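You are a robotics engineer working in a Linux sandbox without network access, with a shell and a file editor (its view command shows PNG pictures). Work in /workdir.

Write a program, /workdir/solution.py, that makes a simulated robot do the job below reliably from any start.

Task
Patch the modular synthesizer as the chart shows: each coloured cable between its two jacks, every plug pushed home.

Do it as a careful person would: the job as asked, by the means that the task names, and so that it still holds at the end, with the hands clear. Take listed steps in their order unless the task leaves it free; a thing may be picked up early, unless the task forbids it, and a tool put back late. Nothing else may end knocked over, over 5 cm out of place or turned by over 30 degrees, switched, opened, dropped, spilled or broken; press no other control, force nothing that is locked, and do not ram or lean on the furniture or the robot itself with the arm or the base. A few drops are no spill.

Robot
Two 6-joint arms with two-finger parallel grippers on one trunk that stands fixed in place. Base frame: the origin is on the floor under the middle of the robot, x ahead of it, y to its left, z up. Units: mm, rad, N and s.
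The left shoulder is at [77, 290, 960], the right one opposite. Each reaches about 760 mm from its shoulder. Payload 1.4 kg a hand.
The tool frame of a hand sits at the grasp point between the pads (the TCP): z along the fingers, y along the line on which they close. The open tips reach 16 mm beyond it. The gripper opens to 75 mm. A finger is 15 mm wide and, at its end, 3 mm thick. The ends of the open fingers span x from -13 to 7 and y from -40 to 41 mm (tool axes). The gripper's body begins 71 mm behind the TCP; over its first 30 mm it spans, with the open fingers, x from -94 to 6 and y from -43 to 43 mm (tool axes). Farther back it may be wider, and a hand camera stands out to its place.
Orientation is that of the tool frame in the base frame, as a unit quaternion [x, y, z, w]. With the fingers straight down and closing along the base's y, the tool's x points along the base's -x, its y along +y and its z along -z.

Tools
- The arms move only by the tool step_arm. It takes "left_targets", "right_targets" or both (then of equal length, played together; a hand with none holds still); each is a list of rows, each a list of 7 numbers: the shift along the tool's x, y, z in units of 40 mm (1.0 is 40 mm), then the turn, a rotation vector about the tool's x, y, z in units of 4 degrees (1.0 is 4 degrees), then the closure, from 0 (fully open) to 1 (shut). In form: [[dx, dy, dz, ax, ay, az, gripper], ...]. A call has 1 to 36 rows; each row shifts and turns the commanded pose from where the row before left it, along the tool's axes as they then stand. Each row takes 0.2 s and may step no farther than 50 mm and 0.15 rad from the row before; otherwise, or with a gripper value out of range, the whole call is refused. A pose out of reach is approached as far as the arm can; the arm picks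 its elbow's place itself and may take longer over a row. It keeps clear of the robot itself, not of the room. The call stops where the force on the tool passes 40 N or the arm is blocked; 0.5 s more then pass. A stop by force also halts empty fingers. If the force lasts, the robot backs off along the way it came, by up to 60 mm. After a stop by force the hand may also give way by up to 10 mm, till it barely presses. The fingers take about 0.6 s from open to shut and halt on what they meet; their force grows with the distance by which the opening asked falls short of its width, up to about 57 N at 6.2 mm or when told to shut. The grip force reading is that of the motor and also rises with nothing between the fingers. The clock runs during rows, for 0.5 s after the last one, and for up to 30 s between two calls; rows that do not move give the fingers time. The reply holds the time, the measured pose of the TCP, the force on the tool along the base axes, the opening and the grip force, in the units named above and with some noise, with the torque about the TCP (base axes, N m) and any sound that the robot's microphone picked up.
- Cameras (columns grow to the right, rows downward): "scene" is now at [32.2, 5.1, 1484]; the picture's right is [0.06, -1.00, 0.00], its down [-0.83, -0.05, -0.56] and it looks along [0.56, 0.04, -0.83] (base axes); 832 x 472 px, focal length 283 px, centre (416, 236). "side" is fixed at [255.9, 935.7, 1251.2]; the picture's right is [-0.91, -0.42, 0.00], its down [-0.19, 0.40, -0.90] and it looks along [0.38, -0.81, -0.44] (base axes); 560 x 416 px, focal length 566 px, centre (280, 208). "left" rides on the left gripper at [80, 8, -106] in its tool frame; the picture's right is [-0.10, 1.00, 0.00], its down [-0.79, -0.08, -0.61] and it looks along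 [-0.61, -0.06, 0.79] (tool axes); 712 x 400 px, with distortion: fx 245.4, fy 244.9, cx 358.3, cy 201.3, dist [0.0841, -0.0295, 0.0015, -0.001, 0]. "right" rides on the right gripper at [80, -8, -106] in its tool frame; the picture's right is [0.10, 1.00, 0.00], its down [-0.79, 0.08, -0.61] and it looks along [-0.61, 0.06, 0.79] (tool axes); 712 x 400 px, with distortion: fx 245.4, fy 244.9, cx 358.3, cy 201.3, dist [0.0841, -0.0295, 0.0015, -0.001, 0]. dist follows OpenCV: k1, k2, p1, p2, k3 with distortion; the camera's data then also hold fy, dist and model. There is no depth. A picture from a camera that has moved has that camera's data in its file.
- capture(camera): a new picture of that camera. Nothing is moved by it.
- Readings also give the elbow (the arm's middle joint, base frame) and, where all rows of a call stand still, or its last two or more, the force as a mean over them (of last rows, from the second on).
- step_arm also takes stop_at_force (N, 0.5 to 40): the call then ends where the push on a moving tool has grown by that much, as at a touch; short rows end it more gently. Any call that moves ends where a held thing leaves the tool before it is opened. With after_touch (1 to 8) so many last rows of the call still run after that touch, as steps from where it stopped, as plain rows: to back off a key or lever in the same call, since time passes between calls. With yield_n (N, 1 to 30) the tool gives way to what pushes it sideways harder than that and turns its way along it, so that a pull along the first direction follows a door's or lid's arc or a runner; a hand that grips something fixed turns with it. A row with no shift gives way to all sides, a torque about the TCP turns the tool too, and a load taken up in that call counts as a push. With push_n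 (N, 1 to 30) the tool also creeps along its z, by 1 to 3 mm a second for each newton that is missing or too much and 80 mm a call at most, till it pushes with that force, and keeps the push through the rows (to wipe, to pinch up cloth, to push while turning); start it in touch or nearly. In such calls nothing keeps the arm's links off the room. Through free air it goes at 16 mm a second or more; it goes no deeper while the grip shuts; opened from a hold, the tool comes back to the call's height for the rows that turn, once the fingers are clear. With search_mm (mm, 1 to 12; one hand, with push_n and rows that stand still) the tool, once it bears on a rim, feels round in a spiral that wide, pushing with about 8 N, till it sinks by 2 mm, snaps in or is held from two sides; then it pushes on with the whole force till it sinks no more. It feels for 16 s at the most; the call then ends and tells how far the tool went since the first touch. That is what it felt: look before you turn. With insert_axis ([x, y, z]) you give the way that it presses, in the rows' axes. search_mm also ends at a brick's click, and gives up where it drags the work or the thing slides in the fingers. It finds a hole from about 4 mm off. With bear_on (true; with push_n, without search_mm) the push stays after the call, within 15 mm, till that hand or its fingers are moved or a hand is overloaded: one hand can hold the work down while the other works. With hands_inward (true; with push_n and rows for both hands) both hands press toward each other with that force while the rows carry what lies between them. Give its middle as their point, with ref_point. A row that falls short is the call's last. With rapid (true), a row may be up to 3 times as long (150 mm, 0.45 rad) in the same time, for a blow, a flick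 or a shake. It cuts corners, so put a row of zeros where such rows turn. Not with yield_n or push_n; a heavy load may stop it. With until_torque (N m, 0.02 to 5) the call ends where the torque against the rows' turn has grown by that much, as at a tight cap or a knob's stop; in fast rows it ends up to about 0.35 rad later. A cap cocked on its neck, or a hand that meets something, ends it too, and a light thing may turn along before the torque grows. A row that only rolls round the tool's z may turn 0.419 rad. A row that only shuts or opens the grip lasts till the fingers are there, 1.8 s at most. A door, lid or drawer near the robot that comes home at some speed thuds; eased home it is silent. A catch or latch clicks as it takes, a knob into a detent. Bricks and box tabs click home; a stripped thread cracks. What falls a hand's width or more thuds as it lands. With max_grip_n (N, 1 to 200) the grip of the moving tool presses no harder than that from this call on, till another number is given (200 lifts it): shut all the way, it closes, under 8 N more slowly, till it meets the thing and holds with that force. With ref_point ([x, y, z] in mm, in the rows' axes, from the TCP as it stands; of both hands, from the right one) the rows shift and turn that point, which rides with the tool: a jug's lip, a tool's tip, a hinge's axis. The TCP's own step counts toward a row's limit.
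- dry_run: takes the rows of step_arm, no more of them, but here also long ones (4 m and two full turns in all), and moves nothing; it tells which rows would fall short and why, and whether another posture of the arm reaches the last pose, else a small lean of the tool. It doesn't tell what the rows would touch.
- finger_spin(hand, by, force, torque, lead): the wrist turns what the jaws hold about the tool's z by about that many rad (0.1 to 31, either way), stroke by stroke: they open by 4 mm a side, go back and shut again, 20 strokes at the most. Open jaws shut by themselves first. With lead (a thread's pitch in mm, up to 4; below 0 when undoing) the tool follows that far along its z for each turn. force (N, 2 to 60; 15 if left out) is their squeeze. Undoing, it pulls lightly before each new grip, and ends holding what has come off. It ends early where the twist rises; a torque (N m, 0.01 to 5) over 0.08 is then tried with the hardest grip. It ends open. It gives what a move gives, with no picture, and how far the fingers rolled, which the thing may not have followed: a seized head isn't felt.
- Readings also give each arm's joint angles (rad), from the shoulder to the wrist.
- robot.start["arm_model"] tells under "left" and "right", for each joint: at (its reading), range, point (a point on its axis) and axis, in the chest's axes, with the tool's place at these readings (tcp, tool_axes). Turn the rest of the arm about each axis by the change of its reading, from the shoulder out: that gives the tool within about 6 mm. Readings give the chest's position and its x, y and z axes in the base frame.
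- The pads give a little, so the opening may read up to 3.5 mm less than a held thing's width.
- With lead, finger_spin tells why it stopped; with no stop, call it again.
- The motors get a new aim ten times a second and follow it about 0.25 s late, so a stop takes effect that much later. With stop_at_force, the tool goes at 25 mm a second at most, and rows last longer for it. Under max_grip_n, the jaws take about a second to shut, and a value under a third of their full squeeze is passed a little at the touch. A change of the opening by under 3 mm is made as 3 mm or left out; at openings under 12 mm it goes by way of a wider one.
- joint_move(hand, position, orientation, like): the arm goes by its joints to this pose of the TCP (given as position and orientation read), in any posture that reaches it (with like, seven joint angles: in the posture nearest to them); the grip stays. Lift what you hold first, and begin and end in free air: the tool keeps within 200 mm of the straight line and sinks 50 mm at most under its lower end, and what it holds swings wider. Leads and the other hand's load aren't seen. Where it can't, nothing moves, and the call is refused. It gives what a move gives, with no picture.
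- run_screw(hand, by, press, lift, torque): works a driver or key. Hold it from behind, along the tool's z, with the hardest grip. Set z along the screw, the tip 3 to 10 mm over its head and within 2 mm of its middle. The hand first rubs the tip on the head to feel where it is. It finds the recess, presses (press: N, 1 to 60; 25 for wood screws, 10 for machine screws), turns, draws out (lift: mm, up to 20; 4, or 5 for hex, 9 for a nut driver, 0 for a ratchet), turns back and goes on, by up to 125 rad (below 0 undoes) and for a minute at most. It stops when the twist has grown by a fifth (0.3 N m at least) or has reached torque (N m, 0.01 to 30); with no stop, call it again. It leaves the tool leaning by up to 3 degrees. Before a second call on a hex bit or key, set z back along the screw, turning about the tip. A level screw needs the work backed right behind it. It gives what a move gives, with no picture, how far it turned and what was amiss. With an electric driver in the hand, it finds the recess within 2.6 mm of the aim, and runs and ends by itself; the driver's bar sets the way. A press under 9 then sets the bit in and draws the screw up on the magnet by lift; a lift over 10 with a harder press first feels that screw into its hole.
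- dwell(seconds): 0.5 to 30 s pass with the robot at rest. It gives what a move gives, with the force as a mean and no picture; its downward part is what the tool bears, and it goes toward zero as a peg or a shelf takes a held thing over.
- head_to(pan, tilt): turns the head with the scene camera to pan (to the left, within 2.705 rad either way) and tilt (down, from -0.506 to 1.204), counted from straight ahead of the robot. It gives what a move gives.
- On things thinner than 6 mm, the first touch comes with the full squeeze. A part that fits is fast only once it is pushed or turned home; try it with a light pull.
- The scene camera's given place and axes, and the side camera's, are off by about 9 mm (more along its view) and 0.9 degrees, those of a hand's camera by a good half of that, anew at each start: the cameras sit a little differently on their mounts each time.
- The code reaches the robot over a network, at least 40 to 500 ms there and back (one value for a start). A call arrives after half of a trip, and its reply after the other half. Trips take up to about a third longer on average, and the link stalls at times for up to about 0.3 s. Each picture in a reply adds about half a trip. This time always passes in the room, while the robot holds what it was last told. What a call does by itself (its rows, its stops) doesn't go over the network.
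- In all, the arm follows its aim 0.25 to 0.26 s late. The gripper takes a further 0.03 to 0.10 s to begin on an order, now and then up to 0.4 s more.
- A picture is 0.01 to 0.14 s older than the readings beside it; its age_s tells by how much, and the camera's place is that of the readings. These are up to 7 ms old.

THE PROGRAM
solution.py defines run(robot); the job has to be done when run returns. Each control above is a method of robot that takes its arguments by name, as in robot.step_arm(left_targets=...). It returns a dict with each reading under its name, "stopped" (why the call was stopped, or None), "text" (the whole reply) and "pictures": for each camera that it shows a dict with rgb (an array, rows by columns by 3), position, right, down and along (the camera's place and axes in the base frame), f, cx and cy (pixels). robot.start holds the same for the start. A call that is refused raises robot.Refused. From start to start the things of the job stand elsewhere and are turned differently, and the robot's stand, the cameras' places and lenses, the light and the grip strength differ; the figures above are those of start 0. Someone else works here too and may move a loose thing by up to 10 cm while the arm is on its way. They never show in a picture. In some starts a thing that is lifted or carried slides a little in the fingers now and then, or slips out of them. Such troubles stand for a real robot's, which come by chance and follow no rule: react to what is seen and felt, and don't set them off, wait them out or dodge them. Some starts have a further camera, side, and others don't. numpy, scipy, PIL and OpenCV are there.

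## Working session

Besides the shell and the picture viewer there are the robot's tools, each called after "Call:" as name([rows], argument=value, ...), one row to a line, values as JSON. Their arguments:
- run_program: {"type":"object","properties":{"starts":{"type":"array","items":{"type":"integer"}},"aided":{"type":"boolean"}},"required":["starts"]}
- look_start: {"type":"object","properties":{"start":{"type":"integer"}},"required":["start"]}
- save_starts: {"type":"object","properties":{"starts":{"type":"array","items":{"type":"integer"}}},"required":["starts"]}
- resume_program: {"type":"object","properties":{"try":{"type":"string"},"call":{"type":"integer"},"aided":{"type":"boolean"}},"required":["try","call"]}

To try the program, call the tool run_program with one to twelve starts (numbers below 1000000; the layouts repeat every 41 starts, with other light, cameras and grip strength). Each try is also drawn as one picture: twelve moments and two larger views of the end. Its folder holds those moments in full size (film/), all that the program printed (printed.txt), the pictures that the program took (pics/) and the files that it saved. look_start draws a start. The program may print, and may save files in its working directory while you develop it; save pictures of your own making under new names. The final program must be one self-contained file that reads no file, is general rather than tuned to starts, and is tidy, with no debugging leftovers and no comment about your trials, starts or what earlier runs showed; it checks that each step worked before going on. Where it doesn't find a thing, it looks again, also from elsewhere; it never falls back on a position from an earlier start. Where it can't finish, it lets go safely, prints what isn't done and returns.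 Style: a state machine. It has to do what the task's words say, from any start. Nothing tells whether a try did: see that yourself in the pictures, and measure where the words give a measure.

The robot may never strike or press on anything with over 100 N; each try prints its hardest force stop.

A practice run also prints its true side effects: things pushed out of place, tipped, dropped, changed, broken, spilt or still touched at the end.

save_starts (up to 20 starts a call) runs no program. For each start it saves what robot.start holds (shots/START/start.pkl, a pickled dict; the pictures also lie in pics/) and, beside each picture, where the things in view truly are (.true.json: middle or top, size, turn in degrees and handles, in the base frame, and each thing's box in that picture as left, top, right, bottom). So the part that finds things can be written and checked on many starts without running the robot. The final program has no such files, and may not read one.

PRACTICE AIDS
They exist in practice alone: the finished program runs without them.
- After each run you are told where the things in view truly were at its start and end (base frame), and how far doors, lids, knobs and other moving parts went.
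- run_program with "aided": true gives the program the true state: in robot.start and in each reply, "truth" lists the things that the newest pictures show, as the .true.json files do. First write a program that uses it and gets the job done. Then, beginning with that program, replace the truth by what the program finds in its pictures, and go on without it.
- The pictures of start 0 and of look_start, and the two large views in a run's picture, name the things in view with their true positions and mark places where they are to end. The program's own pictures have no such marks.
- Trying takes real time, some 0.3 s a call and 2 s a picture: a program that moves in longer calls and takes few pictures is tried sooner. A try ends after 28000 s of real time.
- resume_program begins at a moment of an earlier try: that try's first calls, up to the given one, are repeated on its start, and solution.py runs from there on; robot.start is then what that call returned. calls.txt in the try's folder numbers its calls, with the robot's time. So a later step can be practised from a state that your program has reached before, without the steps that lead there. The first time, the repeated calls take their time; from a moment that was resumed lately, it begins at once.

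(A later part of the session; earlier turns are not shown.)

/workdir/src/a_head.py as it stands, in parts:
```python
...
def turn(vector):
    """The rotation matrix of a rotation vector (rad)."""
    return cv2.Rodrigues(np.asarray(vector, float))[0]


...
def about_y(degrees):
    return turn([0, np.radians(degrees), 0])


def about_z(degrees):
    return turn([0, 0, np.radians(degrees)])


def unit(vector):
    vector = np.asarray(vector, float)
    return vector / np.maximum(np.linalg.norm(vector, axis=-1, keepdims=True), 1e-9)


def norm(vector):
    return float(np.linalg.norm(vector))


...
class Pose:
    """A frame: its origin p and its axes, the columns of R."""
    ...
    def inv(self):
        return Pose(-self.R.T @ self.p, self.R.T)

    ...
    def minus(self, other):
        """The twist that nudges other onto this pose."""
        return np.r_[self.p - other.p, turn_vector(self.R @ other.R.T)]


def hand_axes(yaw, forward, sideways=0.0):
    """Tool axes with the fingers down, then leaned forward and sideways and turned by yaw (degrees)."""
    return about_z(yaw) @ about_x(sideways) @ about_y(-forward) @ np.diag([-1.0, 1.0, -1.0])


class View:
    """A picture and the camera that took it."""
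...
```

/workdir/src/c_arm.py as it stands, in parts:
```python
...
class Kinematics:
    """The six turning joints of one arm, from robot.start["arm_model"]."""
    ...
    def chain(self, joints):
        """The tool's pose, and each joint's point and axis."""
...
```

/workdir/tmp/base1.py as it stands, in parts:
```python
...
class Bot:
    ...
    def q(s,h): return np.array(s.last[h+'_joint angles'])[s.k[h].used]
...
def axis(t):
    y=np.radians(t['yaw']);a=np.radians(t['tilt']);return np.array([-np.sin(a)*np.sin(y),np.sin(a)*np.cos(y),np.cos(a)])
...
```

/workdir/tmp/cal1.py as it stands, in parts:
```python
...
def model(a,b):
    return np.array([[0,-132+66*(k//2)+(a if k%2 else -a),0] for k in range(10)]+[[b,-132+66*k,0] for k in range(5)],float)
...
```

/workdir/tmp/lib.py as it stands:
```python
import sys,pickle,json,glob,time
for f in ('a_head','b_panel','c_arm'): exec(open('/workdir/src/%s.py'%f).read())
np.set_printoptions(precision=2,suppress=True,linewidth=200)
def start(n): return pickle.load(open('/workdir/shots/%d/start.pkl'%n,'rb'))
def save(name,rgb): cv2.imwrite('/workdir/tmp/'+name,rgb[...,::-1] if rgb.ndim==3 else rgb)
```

```bash
cd /workdir && cat > tmp/st1.py <<'E'
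exec(open('/workdir/tmp/lib.py').read())
from scipy.spatial import cKDTree
s=start(0)
K={h:Kinematics(s['arm_model'][h],np.array([0,0,960.])) for h in ('left','right')}
def cloud(half,far=False):
    P=[]
    for d in (0,5,10,20,30,40,50,60,70,78):
        if far and d<30: continue
        xm=-5-.7*d-(max(d-50,0)/28)**2*34;t=3+(d/78)**1.5*29
        for x in np.linspace(xm,7,2+int((7-xm)/10)):
            for y in (half,half+t): P+=[[x,y,16-d],[x,-y,16-d]]
    for x in np.linspace(-94,10,9):
        for y in np.linspace(-50,50,9):
            for z in (-66,-85,-101): P.append([x,y,z])
    for z in np.arange(-110,-230,-15):
        for a in np.arange(0,6.28,.6): P.append([-44+32*np.cos(a),32*np.sin(a),z])
    for x in range(-10,80,10): P.append([x,0,-120])
    for x in (72,88,104):
        for y in (-18,0,18):
            for z in (-100,-115,-130): P.append([x,y,z])
    return np.array(P,float)
def grasp(beta,along,depth):
    # tool pose in plug frame (z = pin direction, origin pin root); pin at beta from tool z toward tool x
    R=about_y(-beta);return Pose(np.array([0,0,along])-R@[0,0,depth],R)
def margin(k,q): return min((q-k.limits[:,0]).min(),(k.limits[:,1]-q).min(),(q[2]-.3)/2)
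if __name__=='__main__':
  print('pin in tool',grasp(25,0,0).inv().R[:,2])
  for phi in (0,20,35):
    GR=grasp(90+phi,10,10);CR=cKDTree(GR(cloud(2)));CRf=cKDTree(GR(cloud(2,True)))
    for psi in (0,30,45,60,90,120,150,180):
        line=[]
        for beta in (15,25,35,60,90,120):
            GL=Pose(R=about_z(psi))@grasp(beta,-14,8)
            line.append('%4.0f/%3.0f'%(CR.query(GL(cloud(12)))[0].min(),CRf.query(GL(cloud(12,True)))[0].min()))
        print(phi,psi,*line)
E
python3 tmp/st1.py
```

```text
pin in tool [0.42 0.   0.91]
0 0    6/ 12    3/  3    4/  4    1/  1    2/  2    0/  0
0 30    2/ 12    3/  6    1/  1    2/  2    2/  2    1/  1
0 45    2/ 15    2/ 10    2/  4    2/  2    2/  2    1/  2
0 60    1/ 14    1/ 11    2/  4    1/  2    2/  3    2/  3
0 90    3/ 16    1/ 14    2/ 13    3/ 11    2/ 10    3/  5
0 120    2/ 16    1/ 21    2/ 22    2/ 23    2/ 24    1/ 18
0 150    2/ 12    0/ 25    2/ 29    1/ 34    2/ 37    2/ 30
0 180    7/ 22    7/ 30    6/ 34    6/ 42    7/ 46    6/ 40
20 0    8/ 33    8/ 28    8/ 11    4/  4    1/  1    0/  0
20 30    5/ 29    5/ 24    5/  7    2/  2    2/  2    0/  0
20 45    6/ 29    5/ 25    4/ 22    6/  8    2/  2    1/  1
20 60    5/ 28    6/ 25    5/ 22    5/ 11    4/  4    2/  2
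20 90    6/ 29    5/ 27    5/ 25    5/ 19    5/ 14    2/  8
20 120    6/ 33    5/ 33    4/ 33    6/ 33    5/ 29    6/ 20
20 150    7/ 35    7/ 38    6/ 41    5/ 45    7/ 42    8/ 33
20 180   10/ 38   10/ 42    9/ 47    8/ 53    9/ 50    9/ 41
35 0   10/ 42    9/ 38    9/ 34    1/  1    3/  3    0/  0
35 30    7/ 38    7/ 35    8/ 29    5/  5    2/  2    2/  2
35 45    7/ 38    6/ 34    6/ 31    9/ 22    3/  3    2/  2
35 60    7/ 37    7/ 34    6/ 31    7/ 22   10/ 11    2/  2
35 90    7/ 38    7/ 36    6/ 34    7/ 27   10/ 19    5/ 11
35 120    8/ 42    7/ 42    6/ 42    7/ 39   10/ 33    8/ 23
35 150   10/ 44    9/ 47    8/ 50    7/ 51   10/ 44   10/ 34
35 180   10/ 47    9/ 52    9/ 55    9/ 59   11/ 52   10/ 41
```

```bash
cd /workdir && cat > tmp/ik.py <<'E'
exec(open('/workdir/tmp/st1.py').read().split("if __name__")[0])
class Fast:
    def __init__(s,k):
        s.k=k;q=k.home.copy();q[0]=0;q[4]=np.pi/2;q[5]=0
        T,P,A=k.chain(q);s.q0=q;s.T=T;s.P=P;s.A=A
        # wrist point: intersection of axes 5 and 6
        t=np.linalg.lstsq(np.c_[A[4],-A[5]],P[5]-P[4],rcond=None)[0];s.W=P[4]+t[0]*A[4]
        s.Wt=T.inv()(s.W)
for h in K:
    f=Fast(K[h]);print(h,f.q0,'\n',f.P,'\n',f.A,f.W,f.Wt,f.T.p,f.T.R)
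E
python3 tmp/ik.py
```

```text
left [0.   0.28 1.51 1.34 1.57 0.  ] 
 [[  60.    300.    919.1 ]
 [  80.01  299.98  960.  ]
 [ 153.11  299.99 1213.7 ]
 [ 405.37  300.02 1217.7 ]
 [ 445.26  300.   1144.  ]
 [ 406.02  299.97 1108.4 ]] 
 [[ 0.    0.   -1.  ]
 [ 0.    1.    0.  ]
 [ 0.    1.    0.  ]
 [ 0.    1.    0.  ]
 [ 1.   -0.    0.01]
 [-0.01 -0.    1.  ]] [ 405.82  300.01 1143.78] [ -44.06    0.04 -166.33] [362.71 299.99 977.2 ] [[-1.    0.    0.01]
 [ 0.    1.    0.  ]
 [-0.01  0.   -1.  ]]
right [0.   0.09 1.75 1.31 1.57 0.  ] 
 [[  60.   -300.    919.1 ]
 [  80.01 -299.97  960.  ]
 [ 102.86 -299.97 1223.  ]
 [ 355.09 -299.95 1215.7 ]
 [ 393.78 -300.   1141.3 ]
 [ 353.94 -299.98 1106.4 ]] 
 [[ 0.    0.    1.  ]
 [-0.    1.    0.  ]
 [-0.    1.    0.  ]
 [-0.    1.    0.  ]
 [-1.   -0.    0.01]
 [-0.01 -0.   -1.  ]] [ 354.31 -300.   1141.71] [ -44.05   -0.03 -166.35] [ 308.53 -299.98  975.83] [[-1.   -0.   -0.01]
 [-0.    1.   -0.  ]
 [ 0.01 -0.   -1.  ]]
```

```bash
cd /workdir && cp src/c_arm.py tmp/c_arm_old.py && cat > src/c_arm.py <<'E'
# ---------------------------------------------------------------- arms

class Kinematics:
    """The six turning joints of one arm: swivel, shoulder, elbow, wrist pitch, wrist yaw and roll."""

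    def __init__(self, model, chest):
        self.used = [i for i, axis in enumerate(model["axis"]) if norm(axis) > 0.5]
        self.home = np.array(model["at"], float)[self.used]
        self.limits = np.array(model["range"], float)[self.used]
        self.points = np.array(model["point"], float)[self.used] + chest
        self.axes = unit(np.array(model["axis"], float)[self.used])
        u, _, vt = np.linalg.svd(np.array(model["tool_axes"], float).T)
        self.tool = Pose(np.array(model["tcp"]) + chest, u @ vt)
        # The arm is laid out straight ahead with its fingers down; solve() counts from there.
        self.ahead = np.array([0.0, *self.home[1:4], np.pi / 2, 0.0])
        fingers = self.chain(self.ahead)[0].R[:, 2]
        self.ahead[3] += np.arctan2(fingers[0], -fingers[2])
        tool, points, axes = self.chain(self.ahead)
        wrist = points[4] + axes[4] * ((points[5] - points[4]) @ axes[4])
        self.wrist = tool.inv()(wrist)
        self.signs = np.sign([axes[0, 2], 1, 1, 1, axes[4, 0], axes[5, 2]])
        corners = [complex(p[0] - points[0, 0], -p[2]) for p in (*points[1:4], wrist)]
        self.shoulder, self.links = corners[0], np.diff(corners)
        self.limits[2, 0] = np.angle(self.links[0] / self.links[1]) + self.ahead[2] + 0.3

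    def chain(self, joints):
        """The tool's pose, and each joint's point and axis."""
        R, p = np.eye(3), np.zeros(3)
        points, axes = np.empty((6, 3)), np.empty((6, 3))
        for i in range(6):
            points[i], axes[i] = R @ self.points[i] + p, R @ self.axes[i]
            step = turn(axes[i] * (joints[i] - self.home[i]))
            R, p = step @ R, step @ (p - points[i]) + points[i]
        return Pose(p, R) @ self.tool, points, axes

    def forward(self, joints):
        return self.chain(joints)[0]

    def solve(self, goal):
        """The joint angles for a tool pose; spare() tells whether the arm can take them."""
        wrist = goal(self.wrist) - [*self.points[0, :2], 0]
        swivel = np.arctan2(wrist[1], wrist[0])
        R = turn([0, 0, -swivel]) @ goal.R
        yaw, pitch, roll = np.arcsin(R[1, 2]), np.arctan2(-R[0, 2], -R[2, 2]), np.arctan2(-R[1, 0], R[1, 1])
        span = complex(np.hypot(*wrist[:2]), -wrist[2]) - self.links[2] * np.exp(1j * pitch) - self.shoulder
        upper, fore = np.abs(self.links[:2])
        cosine = (abs(span) ** 2 - upper ** 2 - fore ** 2) / (2 * upper * fore)
        bend = np.arccos(np.clip(cosine, -1, 1)) - max(cosine - 1, 0)
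        shoulder = np.angle(span / (upper + fore * np.exp(1j * bend)) / self.links[0])
        elbow = bend - np.angle(self.links[1] / self.links[0])
        return self.ahead + self.signs * [swivel, shoulder, elbow, pitch - shoulder - elbow, yaw, roll]

    def spare(self, joints):
        """How far (rad) the joints are from the nearest limit; below 0 they are beyond it."""
        return float(min((joints - self.limits[:, 0]).min(), (self.limits[:, 1] - joints).min()))


E
cat > tmp/t5.py <<'E'
exec(open('/workdir/tmp/lib.py').read())
rng=np.random.default_rng(0)
for n in (0,7,20):
 for h in ('left','right'):
  k=Kinematics(start(n)['arm_model'][h],np.array([0,0,960.]));E=[];t=time.time()
  for i in range(200):
    q=rng.uniform([-1,-.2,.5,-1.4,.4,-2],[1,1.2,2.2,1.4,2.7,2]);T=k.forward(q)
    if T(k.wrist)[0]<150: continue
    q2=k.solve(T);E.append(np.r_[q2-q,k.forward(q2).minus(T)[:3]])
  print(h,np.abs(E).max(0)*[1e3,1e3,1e3,1e3,1e3,1e3,1,1,1],k.limits[2],k.links,time.time()-t)
E
python3 tmp/t5.py
```

```text
left [   0.19    0.65    1.32 6283.82    0.2     0.27    0.07    0.06    0.05] [0.54 3.05] [ 73.09-253.7j  252.26  -4.j     0.03 +73.93j] 0.09657931327819824
right [   0.12    0.36    0.7  6283.29    0.08    0.2     0.05    0.05    0.04] [0.54 3.05] [ 22.84-263.j   252.23  +7.3j   -0.01 +73.99j] 0.09916067123413086
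left [   0.15    0.6     1.25 6283.29    0.17    0.32    0.07    0.07    0.07] [0.54 3.05] [ 54.61-258.3j  252.18  +0.5j    0.02 +73.94j] 0.09876012802124023
right [   0.13    0.32    0.62 6283.1     0.11    0.29    0.07    0.08    0.05] [0.54 3.05] [ 90.22-248.1j  252.    -9.9j   -0.   +73.96j] 0.0996408462524414
left [   0.41    0.31    0.57 6283.25    0.29    0.49    0.04    0.05    0.03] [0.54 3.05] [ 65.3 -255.8j  252.25  -1.8j   -0.04 +73.93j] 0.09706902503967285
right [   0.18    0.47    0.9  6283.26    0.18    0.18    0.05    0.05    0.04] [0.54 3.05] [ 74.28-253.3j  252.22  -4.6j    0.02 +73.92j] 0.09560132026672363
```

```bash
cd /workdir && cat > tmp/st2.py <<'E'
exec(open('/workdir/tmp/st1.py').read().split("if __name__")[0])
import itertools
CL=cloud(12)[::3]
for p in ([400,-50,900],[420,100,900],[440,220,900],[330,200,930]):
 for phi,betas in ((25,(25,)),(0,(25,)),(25,(25,60,90)),(25,(25,70,115))):
  GR=grasp(90+phi,10,10);res=[]
  for yaw,th,sd in itertools.product(range(0,121,15),range(20,101,10),(-40,-20,0,20,40)):
    R=hand_axes(yaw,th)@about_z(sd);Rp=R@GR.R.T;G=Pose(p,Rp)
    qr=K['right'].solve(G@GR);mr=K['right'].spare(qr)
    if mr<.1: continue
    for psi in ((-150,-120,-90,-60,60,90,120,150,180) if phi else (0,180,160,-160)):
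      if len(betas)>1 and abs(psi)<90: continue
      Ts=[G@Pose(R=about_z(psi))@grasp(b,-14,8) for b in betas]
      ml=min(K['left'].spare(K['left'].solve(T)) for T in Ts)
      if ml<.05: continue
      res.append((round(min(ml,mr),2),yaw,th,sd,psi,Rp[:,2],Ts[0].R[:,2],Ts[0].R[:,0],int((G@GR)(CL)[:,2].min()-p[2]),int(min(T(CL)[:,2].min() for T in Ts)-p[2])))
  res.sort(key=lambda r:-r[0]);print(p,phi,betas,len(res))
  for r in res[:4]: print('   ',*r)
E
time python3 tmp/st2.py
```

```text
[400, -50, 900] 25 (25,) 610
    0.82 75 50 0 60 [-0.23 -0.88 -0.42] [ 0.16 -0.8  -0.57] [-0.91 -0.35  0.23] -13 -10
    0.79 60 50 -20 60 [-0.17 -0.91 -0.38] [ 0.26 -0.86 -0.44] [-0.95 -0.3   0.04] -12 -11
    0.76 75 60 0 60 [-0.21 -0.79 -0.57] [ 0.19 -0.69 -0.69] [-0.92 -0.38  0.13] -33 -8
    0.76 75 60 0 90 [-0.21 -0.79 -0.57] [ 0.22 -0.83 -0.52] [-0.97 -0.1  -0.24] -33 -8
[400, -50, 900] 0 (25,) 377
    0.84 75 50 -20 160 [ 0.17 -0.67 -0.72] [ 0.22 -0.91 -0.36] [-0.06  0.36 -0.93] -15 -43
    0.78 15 50 -40 0 [-0.31 -0.75 -0.59] [ 0.03 -0.59 -0.8 ] [-0.8  -0.5   0.33] -17 -5
    0.76 0 60 -40 0 [-0.38 -0.64 -0.66] [ 0.02 -0.58 -0.81] [-0.95 -0.27  0.17] -23 -5
    0.76 15 40 -40 0 [-0.4  -0.77 -0.49] [-0.1  -0.63 -0.77] [-0.73 -0.48  0.49] -16 -6
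[400, -50, 900] 25 (25, 60, 90) 72
    0.63 75 60 20 90 [-0.5  -0.68 -0.53] [-0.09 -0.79 -0.6 ] [-1.    0.08  0.05] -32 -25
    0.63 90 50 20 90 [-0.31 -0.87 -0.38] [ 0.12 -0.88 -0.46] [-0.98 -0.17  0.08] -15 -18
    0.61 75 70 20 90 [-0.48 -0.58 -0.66] [-0.06 -0.68 -0.73] [-1.    0.08  0.01] -61 -31
    0.56 90 60 20 90 [-0.31 -0.79 -0.53] [ 0.12 -0.79 -0.6 ] [-0.98 -0.18  0.05] -32 -25
[400, -50, 900] 25 (25, 70, 115) 34
    0.56 90 60 40 90 [-0.58 -0.71 -0.39] [-0.2  -0.78 -0.59] [-0.94 -0.01  0.34] -20 -27
    0.46 90 50 40 90 [-0.58 -0.77 -0.26] [-0.2  -0.87 -0.44] [-0.94  0.05  0.34] -16 -33
    0.39 90 70 40 90 [-0.58 -0.63 -0.51] [-0.2  -0.67 -0.72] [-0.94 -0.07  0.33] -48 -37
    0.31 90 40 20 90 [-0.31 -0.92 -0.22] [ 0.12 -0.95 -0.3 ] [-0.98 -0.15  0.1 ] -13 -35
[420, 100, 900] 25 (25,) 589
    0.93 75 70 0 60 [-0.18 -0.68 -0.71] [ 0.23 -0.57 -0.79] [-0.92 -0.4   0.02] -62 -5
    0.85 60 70 -20 60 [-0.08 -0.75 -0.66] [ 0.35 -0.7  -0.62] [-0.94 -0.28 -0.22] -61 -7
    0.81 75 60 0 60 [-0.21 -0.79 -0.57] [ 0.19 -0.69 -0.69] [-0.92 -0.38  0.13] -33 -8
    0.79 75 70 0 90 [-0.18 -0.68 -0.71] [ 0.24 -0.73 -0.64] [-0.95 -0.05 -0.3 ] -62 -6
[420, 100, 900] 0 (25,) 388
    0.9 30 70 -40 0 [ 0.09 -0.69 -0.72] [ 0.43 -0.42 -0.8 ] [-0.7  -0.72  0.01] -50 -5
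    0.89 30 50 -40 0 [-0.11 -0.8  -0.59] [ 0.19 -0.57 -0.8 ] [-0.65 -0.69  0.33] -17 -5
    0.89 30 60 -40 0 [-0.01 -0.75 -0.66] [ 0.31 -0.5  -0.81] [-0.68 -0.71  0.17] -23 -5
    0.87 15 60 -40 0 [-0.2  -0.72 -0.66] [ 0.17 -0.56 -0.81] [-0.84 -0.51  0.17] -23 -5
[420, 100, 900] 25 (25, 60, 90) 49
    0.54 105 60 40 90 [-0.38 -0.84 -0.39] [ 0.01 -0.81 -0.59] [-0.91 -0.25  0.34] -20 -17
    0.43 90 80 20 90 [-0.31 -0.56 -0.77] [ 0.12 -0.54 -0.84] [-0.98 -0.18 -0.02] -88 -37
    0.43 105 50 40 90 [-0.36 -0.89 -0.26] [ 0.03 -0.9  -0.44] [-0.92 -0.2   0.34] -16 -33
    0.41 105 70 20 90 [-0.12 -0.75 -0.66] [ 0.29 -0.62 -0.73] [-0.9  -0.43  0.01] -61 -31
[420, 100, 900] 25 (25, 70, 115) 19
    0.54 105 60 40 90 [-0.38 -0.84 -0.39] [ 0.01 -0.81 -0.59] [-0.91 -0.25  0.34] -20 -27
    0.43 105 50 40 90 [-0.36 -0.89 -0.26] [ 0.03 -0.9  -0.44] [-0.92 -0.2   0.34] -16 -33
    0.4 105 70 40 90 [-0.4  -0.76 -0.51] [-0.02 -0.7  -0.72] [-0.89 -0.31  0.33] -48 -37
    0.29 90 60 40 90 [-0.58 -0.71 -0.39] [-0.2  -0.78 -0.59] [-0.94 -0.01  0.34] -20 -27
[440, 220, 900] 25 (25,) 451
    0.81 75 70 -20 60 [ 0.12 -0.75 -0.66] [ 0.52 -0.58 -0.62] [-0.83 -0.51 -0.22] -61 -7
    0.81 75 80 0 90 [-0.15 -0.55 -0.82] [ 0.27 -0.61 -0.74] [-0.94  0.   -0.35] -88 -3
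    0.8 75 80 -20 60 [ 0.15 -0.63 -0.77] [ 0.55 -0.47 -0.69] [-0.82 -0.46 -0.34] -88 -4
    0.76 75 80 0 60 [-0.15 -0.55 -0.82] [ 0.26 -0.43 -0.86] [-0.92 -0.39 -0.09] -88 -2
[440, 220, 900] 0 (25,) 290
    0.87 30 80 -40 0 [ 0.21 -0.62 -0.75] [ 0.55 -0.36 -0.76] [-0.69 -0.71 -0.16] -75 -5
    0.87 30 80 -20 0 [ 0.03 -0.38 -0.93] [ 0.39 -0.13 -0.91] [-0.76 -0.61 -0.23] -89 0
    0.86 30 70 -40 0 [ 0.09 -0.69 -0.72] [ 0.43 -0.42 -0.8 ] [-0.7  -0.72  0.01] -50 -5
    0.86 45 70 -40 0 [ 0.27 -0.64 -0.72] [ 0.52 -0.3  -0.8 ] [-0.49 -0.87  0.01] -50 -5
[440, 220, 900] 25 (25, 60, 90) 34
    0.38 105 90 20 90 [-0.19 -0.49 -0.85] [ 0.21 -0.34 -0.92] [-0.9  -0.43 -0.05] -112 -41
    0.34 90 90 20 90 [-0.31 -0.42 -0.85] [ 0.12 -0.38 -0.92] [-0.98 -0.18 -0.05] -112 -41
    0.33 75 90 20 90 [-0.41 -0.33 -0.85] [ 0.01 -0.4  -0.92] [-1.    0.08 -0.05] -112 -41
    0.33 105 80 20 90 [-0.15 -0.63 -0.77] [ 0.25 -0.49 -0.84] [-0.9  -0.43 -0.02] -88 -37
[440, 220, 900] 25 (25, 70, 115) 4
    0.24 105 80 40 90 [-0.42 -0.67 -0.61] [-0.06 -0.57 -0.82] [-0.88 -0.36  0.32] -74 -46
    0.18 105 90 40 90 [-0.45 -0.56 -0.69] [-0.1  -0.42 -0.9 ] [-0.86 -0.42  0.29] -98 -54
    0.13 105 100 40 120 [-0.49 -0.44 -0.76] [-0.07 -0.46 -0.88] [-0.99 -0.04  0.1 ] -119 -76
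    0.09 105 100 40 90 [-0.49 -0.44 -0.76] [-0.14 -0.27 -0.95] [-0.85 -0.46  0.25] -119 -60
[330, 200, 930] 25 (25,) 539
    0.79 90 80 0 60 [-0.   -0.57 -0.82] [ 0.37 -0.35 -0.86] [-0.78 -0.61 -0.09] -88 -2
    0.77 90 70 0 60 [-0.   -0.71 -0.71] [ 0.37 -0.49 -0.79] [-0.78 -0.62  0.02] -62 -5
    0.74 90 80 0 90 [-0.   -0.57 -0.82] [ 0.42 -0.52 -0.74] [-0.91 -0.24 -0.35] -88 -3
    0.73 90 80 0 120 [-0.   -0.57 -0.82] [ 0.37 -0.69 -0.62] [-0.78  0.13 -0.61] -88 -1
[330, 200, 930] 0 (25,) 361
    0.8 30 60 -40 0 [-0.01 -0.75 -0.66] [ 0.31 -0.5  -0.81] [-0.68 -0.71  0.17] -23 -5
    0.77 30 80 -20 0 [ 0.03 -0.38 -0.93] [ 0.39 -0.13 -0.91] [-0.76 -0.61 -0.23] -89 0
    0.72 45 50 -40 0 [ 0.11 -0.8  -0.59] [ 0.33 -0.5  -0.8 ] [-0.45 -0.83  0.33] -17 -5
    0.71 45 80 -20 0 [ 0.13 -0.36 -0.93] [ 0.41 -0.03 -0.91] [-0.58 -0.78 -0.23] -89 0
[330, 200, 930] 25 (25, 60, 90) 40
    0.4 120 70 40 90 [-0.19 -0.84 -0.51] [ 0.16 -0.68 -0.72] [-0.78 -0.53  0.33] -48 -8
    0.37 105 80 40 90 [-0.42 -0.67 -0.61] [-0.06 -0.57 -0.82] [-0.88 -0.36  0.32] -74 -5
    0.36 105 70 40 90 [-0.4  -0.76 -0.51] [-0.02 -0.7  -0.72] [-0.89 -0.31  0.33] -48 -8
    0.32 105 90 40 90 [-0.45 -0.56 -0.69] [-0.1  -0.42 -0.9 ] [-0.86 -0.42  0.29] -98 -2
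[330, 200, 930] 25 (25, 70, 115) 13
    0.32 105 90 40 90 [-0.45 -0.56 -0.69] [-0.1  -0.42 -0.9 ] [-0.86 -0.42  0.29] -98 -54
    0.3 105 80 40 90 [-0.42 -0.67 -0.61] [-0.06 -0.57 -0.82] [-0.88 -0.36  0.32] -74 -46
    0.22 105 70 40 90 [-0.4  -0.76 -0.51] [-0.02 -0.7  -0.72] [-0.89 -0.31  0.33] -48 -37
    0.17 90 90 40 90 [-0.58 -0.42 -0.69] [-0.2  -0.38 -0.9 ] [-0.94 -0.18  0.29] -98 -54
real	0m7.721s
user	0m7.828s
sys	0m0.064s
```

```bash
cd /workdir && for r in runs/00[4-9]* runs/010*; do echo $r $(ls $r/pics/*.png | wc -l); done; cat > tmp/t6.py <<'E'
exec(open('/workdir/tmp/lib.py').read())
ims=[]
for n in ('h0','h4','pre','post'):
    d=pickle.load(open('runs/011_start20/%s.pkl'%n,'rb'));v=View(d['pictures']['left'])
    ims.append(cv2.resize(v.rgb[110:230,300:410],None,fx=4,fy=4,interpolation=cv2.INTER_CUBIC))
row1=np.hstack(ims)
im=cv2.imread('runs/013_start3/pics/020_left.png')[...,::-1]
row2=cv2.resize(im[150:260,0:220],None,fx=8,fy=8,interpolation=cv2.INTER_CUBIC)[:600]
save('a.png',np.vstack([row1,row2]))
E
python3 tmp/t6.py
```

```text
runs/004_start0 17
runs/005_start20 23
runs/006_start20 45
runs/007_start20 13
runs/008_start20 4
runs/009_start20 37
runs/010_start20 4
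```

View /workdir/tmp/a.png

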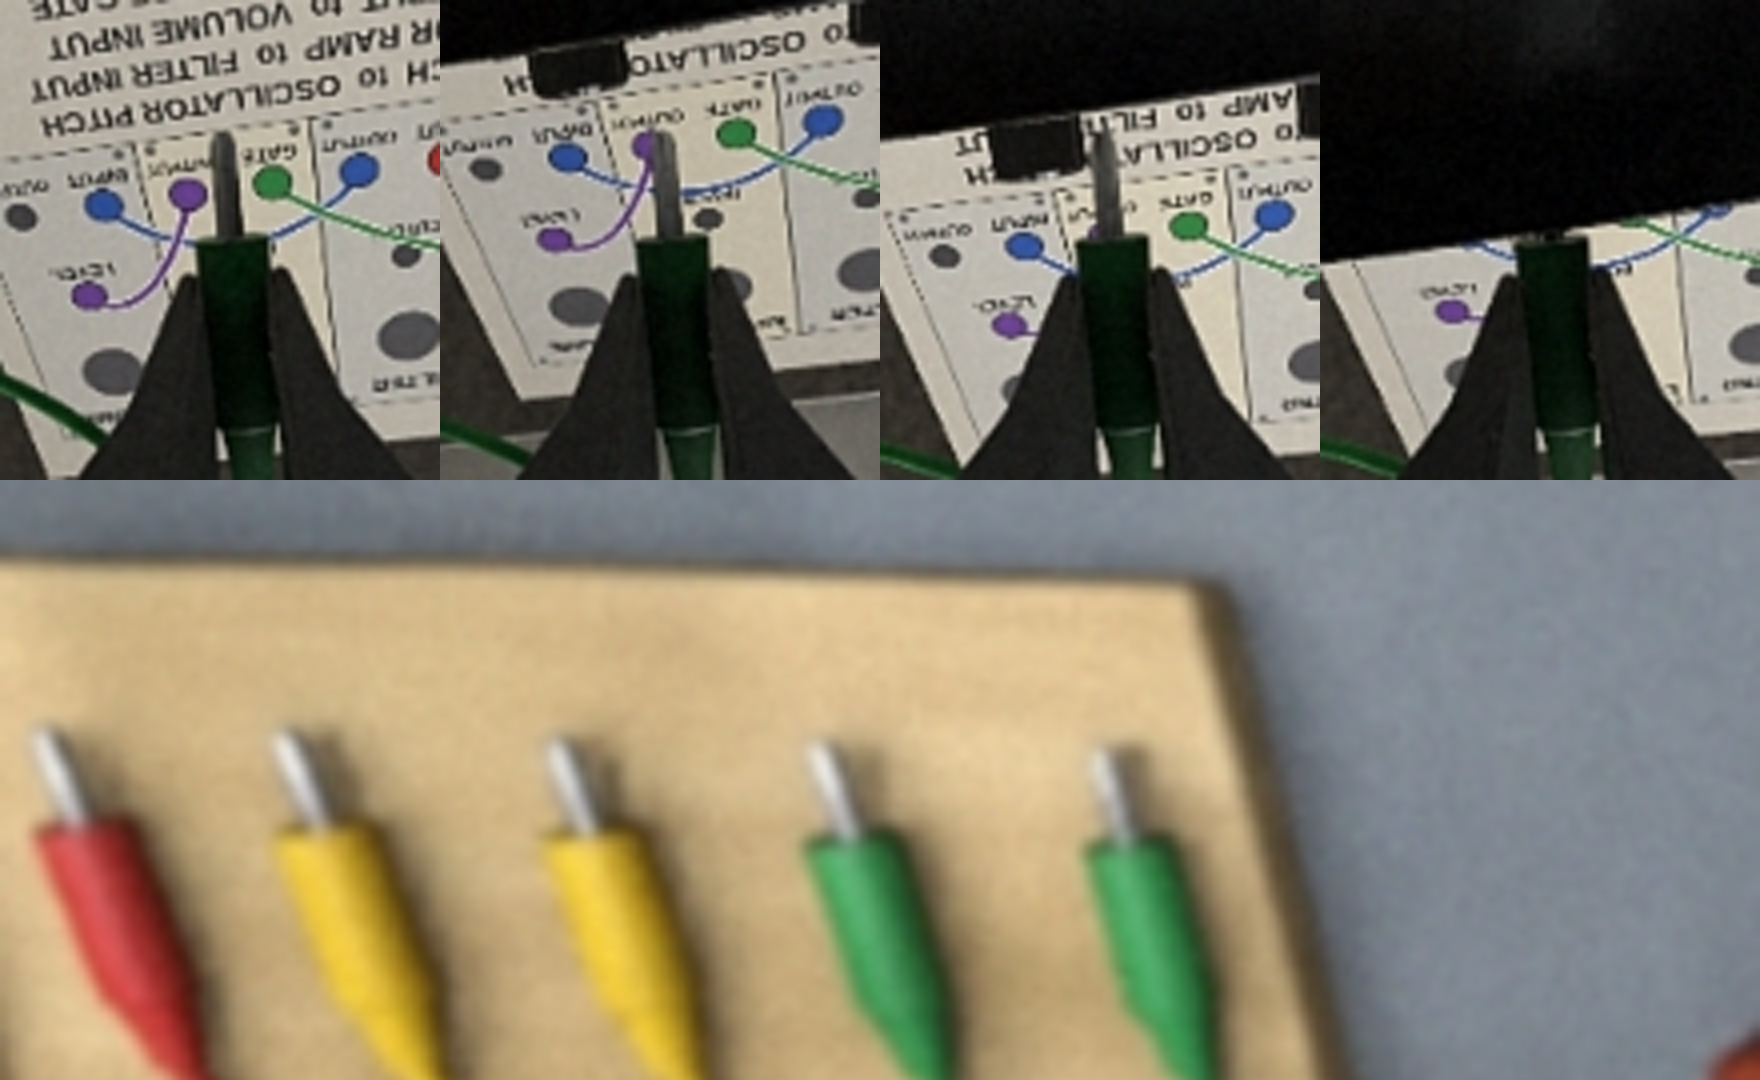

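```bash
cd /workdir && cat runs/012_start3/pics/$(ls runs/012_start3/pics | grep left.json | sed -n 3p); echo; grep -h -i "stop\|command" runs/0*/printed.txt | cut -c1-700 | sed 's/.*gap/gap/' | sort | uniq | head -12; python3 - <<'E'
import pickle
d=pickle.load(open('/workdir/runs/011_start20/post.pkl','rb'));print({k:(v if k not in('pictures','truth') else 0) for k,v in d.items()})
d=pickle.load(open('/workdir/shots/3/start.pkl','rb'));print(d['text'][:1500]);print({k:v for k,v in d['pictures']['left'].items() if k!='rgb'})
E
```

```text
{"position": [329.8, 300.0, 968.6], "right": [0.1548, 0.9479, -0.2787], "down": [0.7104, 0.0892, 0.6982], "along": [0.6866, -0.306, -0.6595], "f": 245.4, "cx": 358.3, "cy": 201.3, "fy": 244.9, "dist": [0.0841, -0.0295, 0.0015, -0.001, 0], "model": "radial", "age_s": 0.043}
gap 30.4 0.0 ["stopped in row 10 (left hand): the force on the tool changed by as much as was asked; the commanded pose now lies on the row's line, as far along as the tool got"] w0.8
gap 30.4 0.0 stopped in row 9 (left hand): the force on the tool changed by as much as was asked; the commanded pose now lies on the row's line, as far along as the tool got [] wall 0.6
gap 30.4 0.1 ["stopped in row 10 (left hand): the force on the tool changed by as much as was asked; the commanded pose now lies on the row's line, as far along as the tool got"] w0.8
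gap 30.4 0.1 stopped in row 10 (left hand): the force on the tool changed by as much as was asked; the commanded pose now lies on the row's line, as far along as the tool got [] wall 0.7
gap 30.4 0.1 stopped in row 11 (left hand): the force on the tool changed by as much as was asked; the commanded pose now lies on the row's line, as far along as the tool got [] wall 0.8
gap 8.4 57.4 ['stops so far: 2, the hardest at 40 N', 'stopped in row 3 (left hand): the force on the tool passed its limit at 40 N (the readings are from after the stop); the commanded pose is now the measured one'] w0.6
gap 8.4 57.9 ['left hand out of reach, approached as far as the arm can: row 1 (row 1: joint 4 at its end (1 is at the shoulder); short by 20.0 mm and 0.105 rad)', 'stops so far: 1, the hardest at 40 N'] w0.3
gap 8.4 57.9 ['stops so far: 1, the hardest at 40 N', 'stopped in row 3 (left hand): the force on the tool passed its limit at 40 N (the readings are from after the stop); the commanded pose is now the measured one'] w0.5
gap 8.4 57.9 ['stops so far: 1, the hardest at 40 N'] w0.5
gap 8.4 58.0 ['left hand out of reach, approached as far as the arm can: row 1 (row 1: joint 4 at its end (1 is at the shoulder); short by 16.0 mm and 0.052 rad)', 'stops so far: 3, the hardest at 40 N'] w0.3
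gap 8.4 58.3 ['stops so far: 3, the hardest at 40 N', 'stopped in row 3 (left hand): the force on the tool passed its limit at 40 N (the readings are from after the stop); the commanded pose is now the measured one'] w0.5
gap 8.4 58.4 ['left hand out of reach, approached as far as the arm can: row 1 (row 1: joint 4 at its end (1 is at the shoulder); short by 28.0 mm and 0.105 rad)', 'stops so far: 2, the hardest at 40 N'] w0.3
{'stopped': None, 'text': 'taken', 't': 66.0, 'left_position': [430.8, 317.8, 796.3], 'left_orientation': [0.021, 0.819, -0.013, 0.573], 'left_force': [-9.6, 1.1, 25.2], 'left_mean force': [-17.42, -0.57, 34.43], 'left_moment': [-0.08, 0.88, 0.07], 'left_finger_gap': 8.4, 'left_grasp_force': 58.4, 'left_joint angles': [-0.106, 0.637, 0.0, 2.805, -1.517, 1.426, -0.056], 'left_elbow': [236.1, 318.9, 1172.1], 'right_position': [264.4, -349.0, 976.9], 'right_orientation': [0.006, 1.0, -0.002, -0.002], 'right_force': [-0.3, 0.1, -0.4], 'right_mean force': [0.62, 0.14, -0.38], 'right_moment': [0.03, 0.01, 0.01], 'right_finger_gap': 75.2, 'right_grasp_force': 0.2, 'right_joint angles': [-0.194, -0.07, 0.0, 1.906, 1.307, 1.576, -0.182], 'right_elbow': [62.0, -299.9, 1223.1], "left joints allow a turn about the tool's z of": [0.349, -0.698], 'chest position': [-0.5, -0.1, 960.0], 'chest axes': [[1.0, 0.0, 0.0006], [0.0, 1.0, 0.0002], [-0.0006, -0.0002, 1.0]], 'head pan, tilt': [0.237, 1.133], 'stops so far': '4, the hardest at 40 N', 'stopped in row 3 (left hand)': 'the force on the tool passed its limit at 40 N (the readings are from after the stop); the commanded pose is now the measured one', 'truth': 0, 'pictures': 0, 'taken': ''}
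t: 0.0
left_position: [315.1, 111.8, 977.7]
left_orientation: [0.006, 1.0, -0.005, 0.002]
left_force: [0.1, 0.0, -0.9]
left_moment: [0.03, -0.02, 0.0]
left_finger_gap: 75.0
left_grasp_force: 0.0
left_joint angles: [0.56, 0.305, 0.0, 1.48, 1.347, 1.564, 0.548]
left_elbow: [143.9, 247.1, 1212.1]
right_position: [288.6, -167.3, 1026.5]
right_orientation: [-0.005, 1.0, 0.005, 0.001]
right_force: [-0.1, -0.5, -0.6]
right_moment: [-0.02, 0.01, 0.0]
right_finger_gap: 75.0
right_grasp_force: 0.1
right_joint angles: [0.449, 0.127, 0.0, 1.504, 1.503, 1.562, 0.44]
right_elbow: [107.8, -277.0, 1221.8]
chest position: [0.3, 0.1, 960.1]
chest axes: [[1.0, -0.0004, 0.0], [0.0004, 1.0, 0.0], [0.0, 0.0, 1.0]]
head pan, tilt: [0.106, 1.065]
{'position': array([ 235.1,  121.4, 1083.2]), 'right': array([ 0.1092,  0.994 , -0.0107]), 'down': array([ 0.7835, -0.0793,  0.6163]), 'along': array([ 0.6117, -0.0757, -0.7874]), 'f': 245.4, 'cx': 358.3, 'cy': 201.3, 'fy': 244.9, 'dist': array([ 0.0841, -0.0295,  0.0015, -0.001 ,  0.    ]), 'model': 'radial', 'age_s': 0.036}
```

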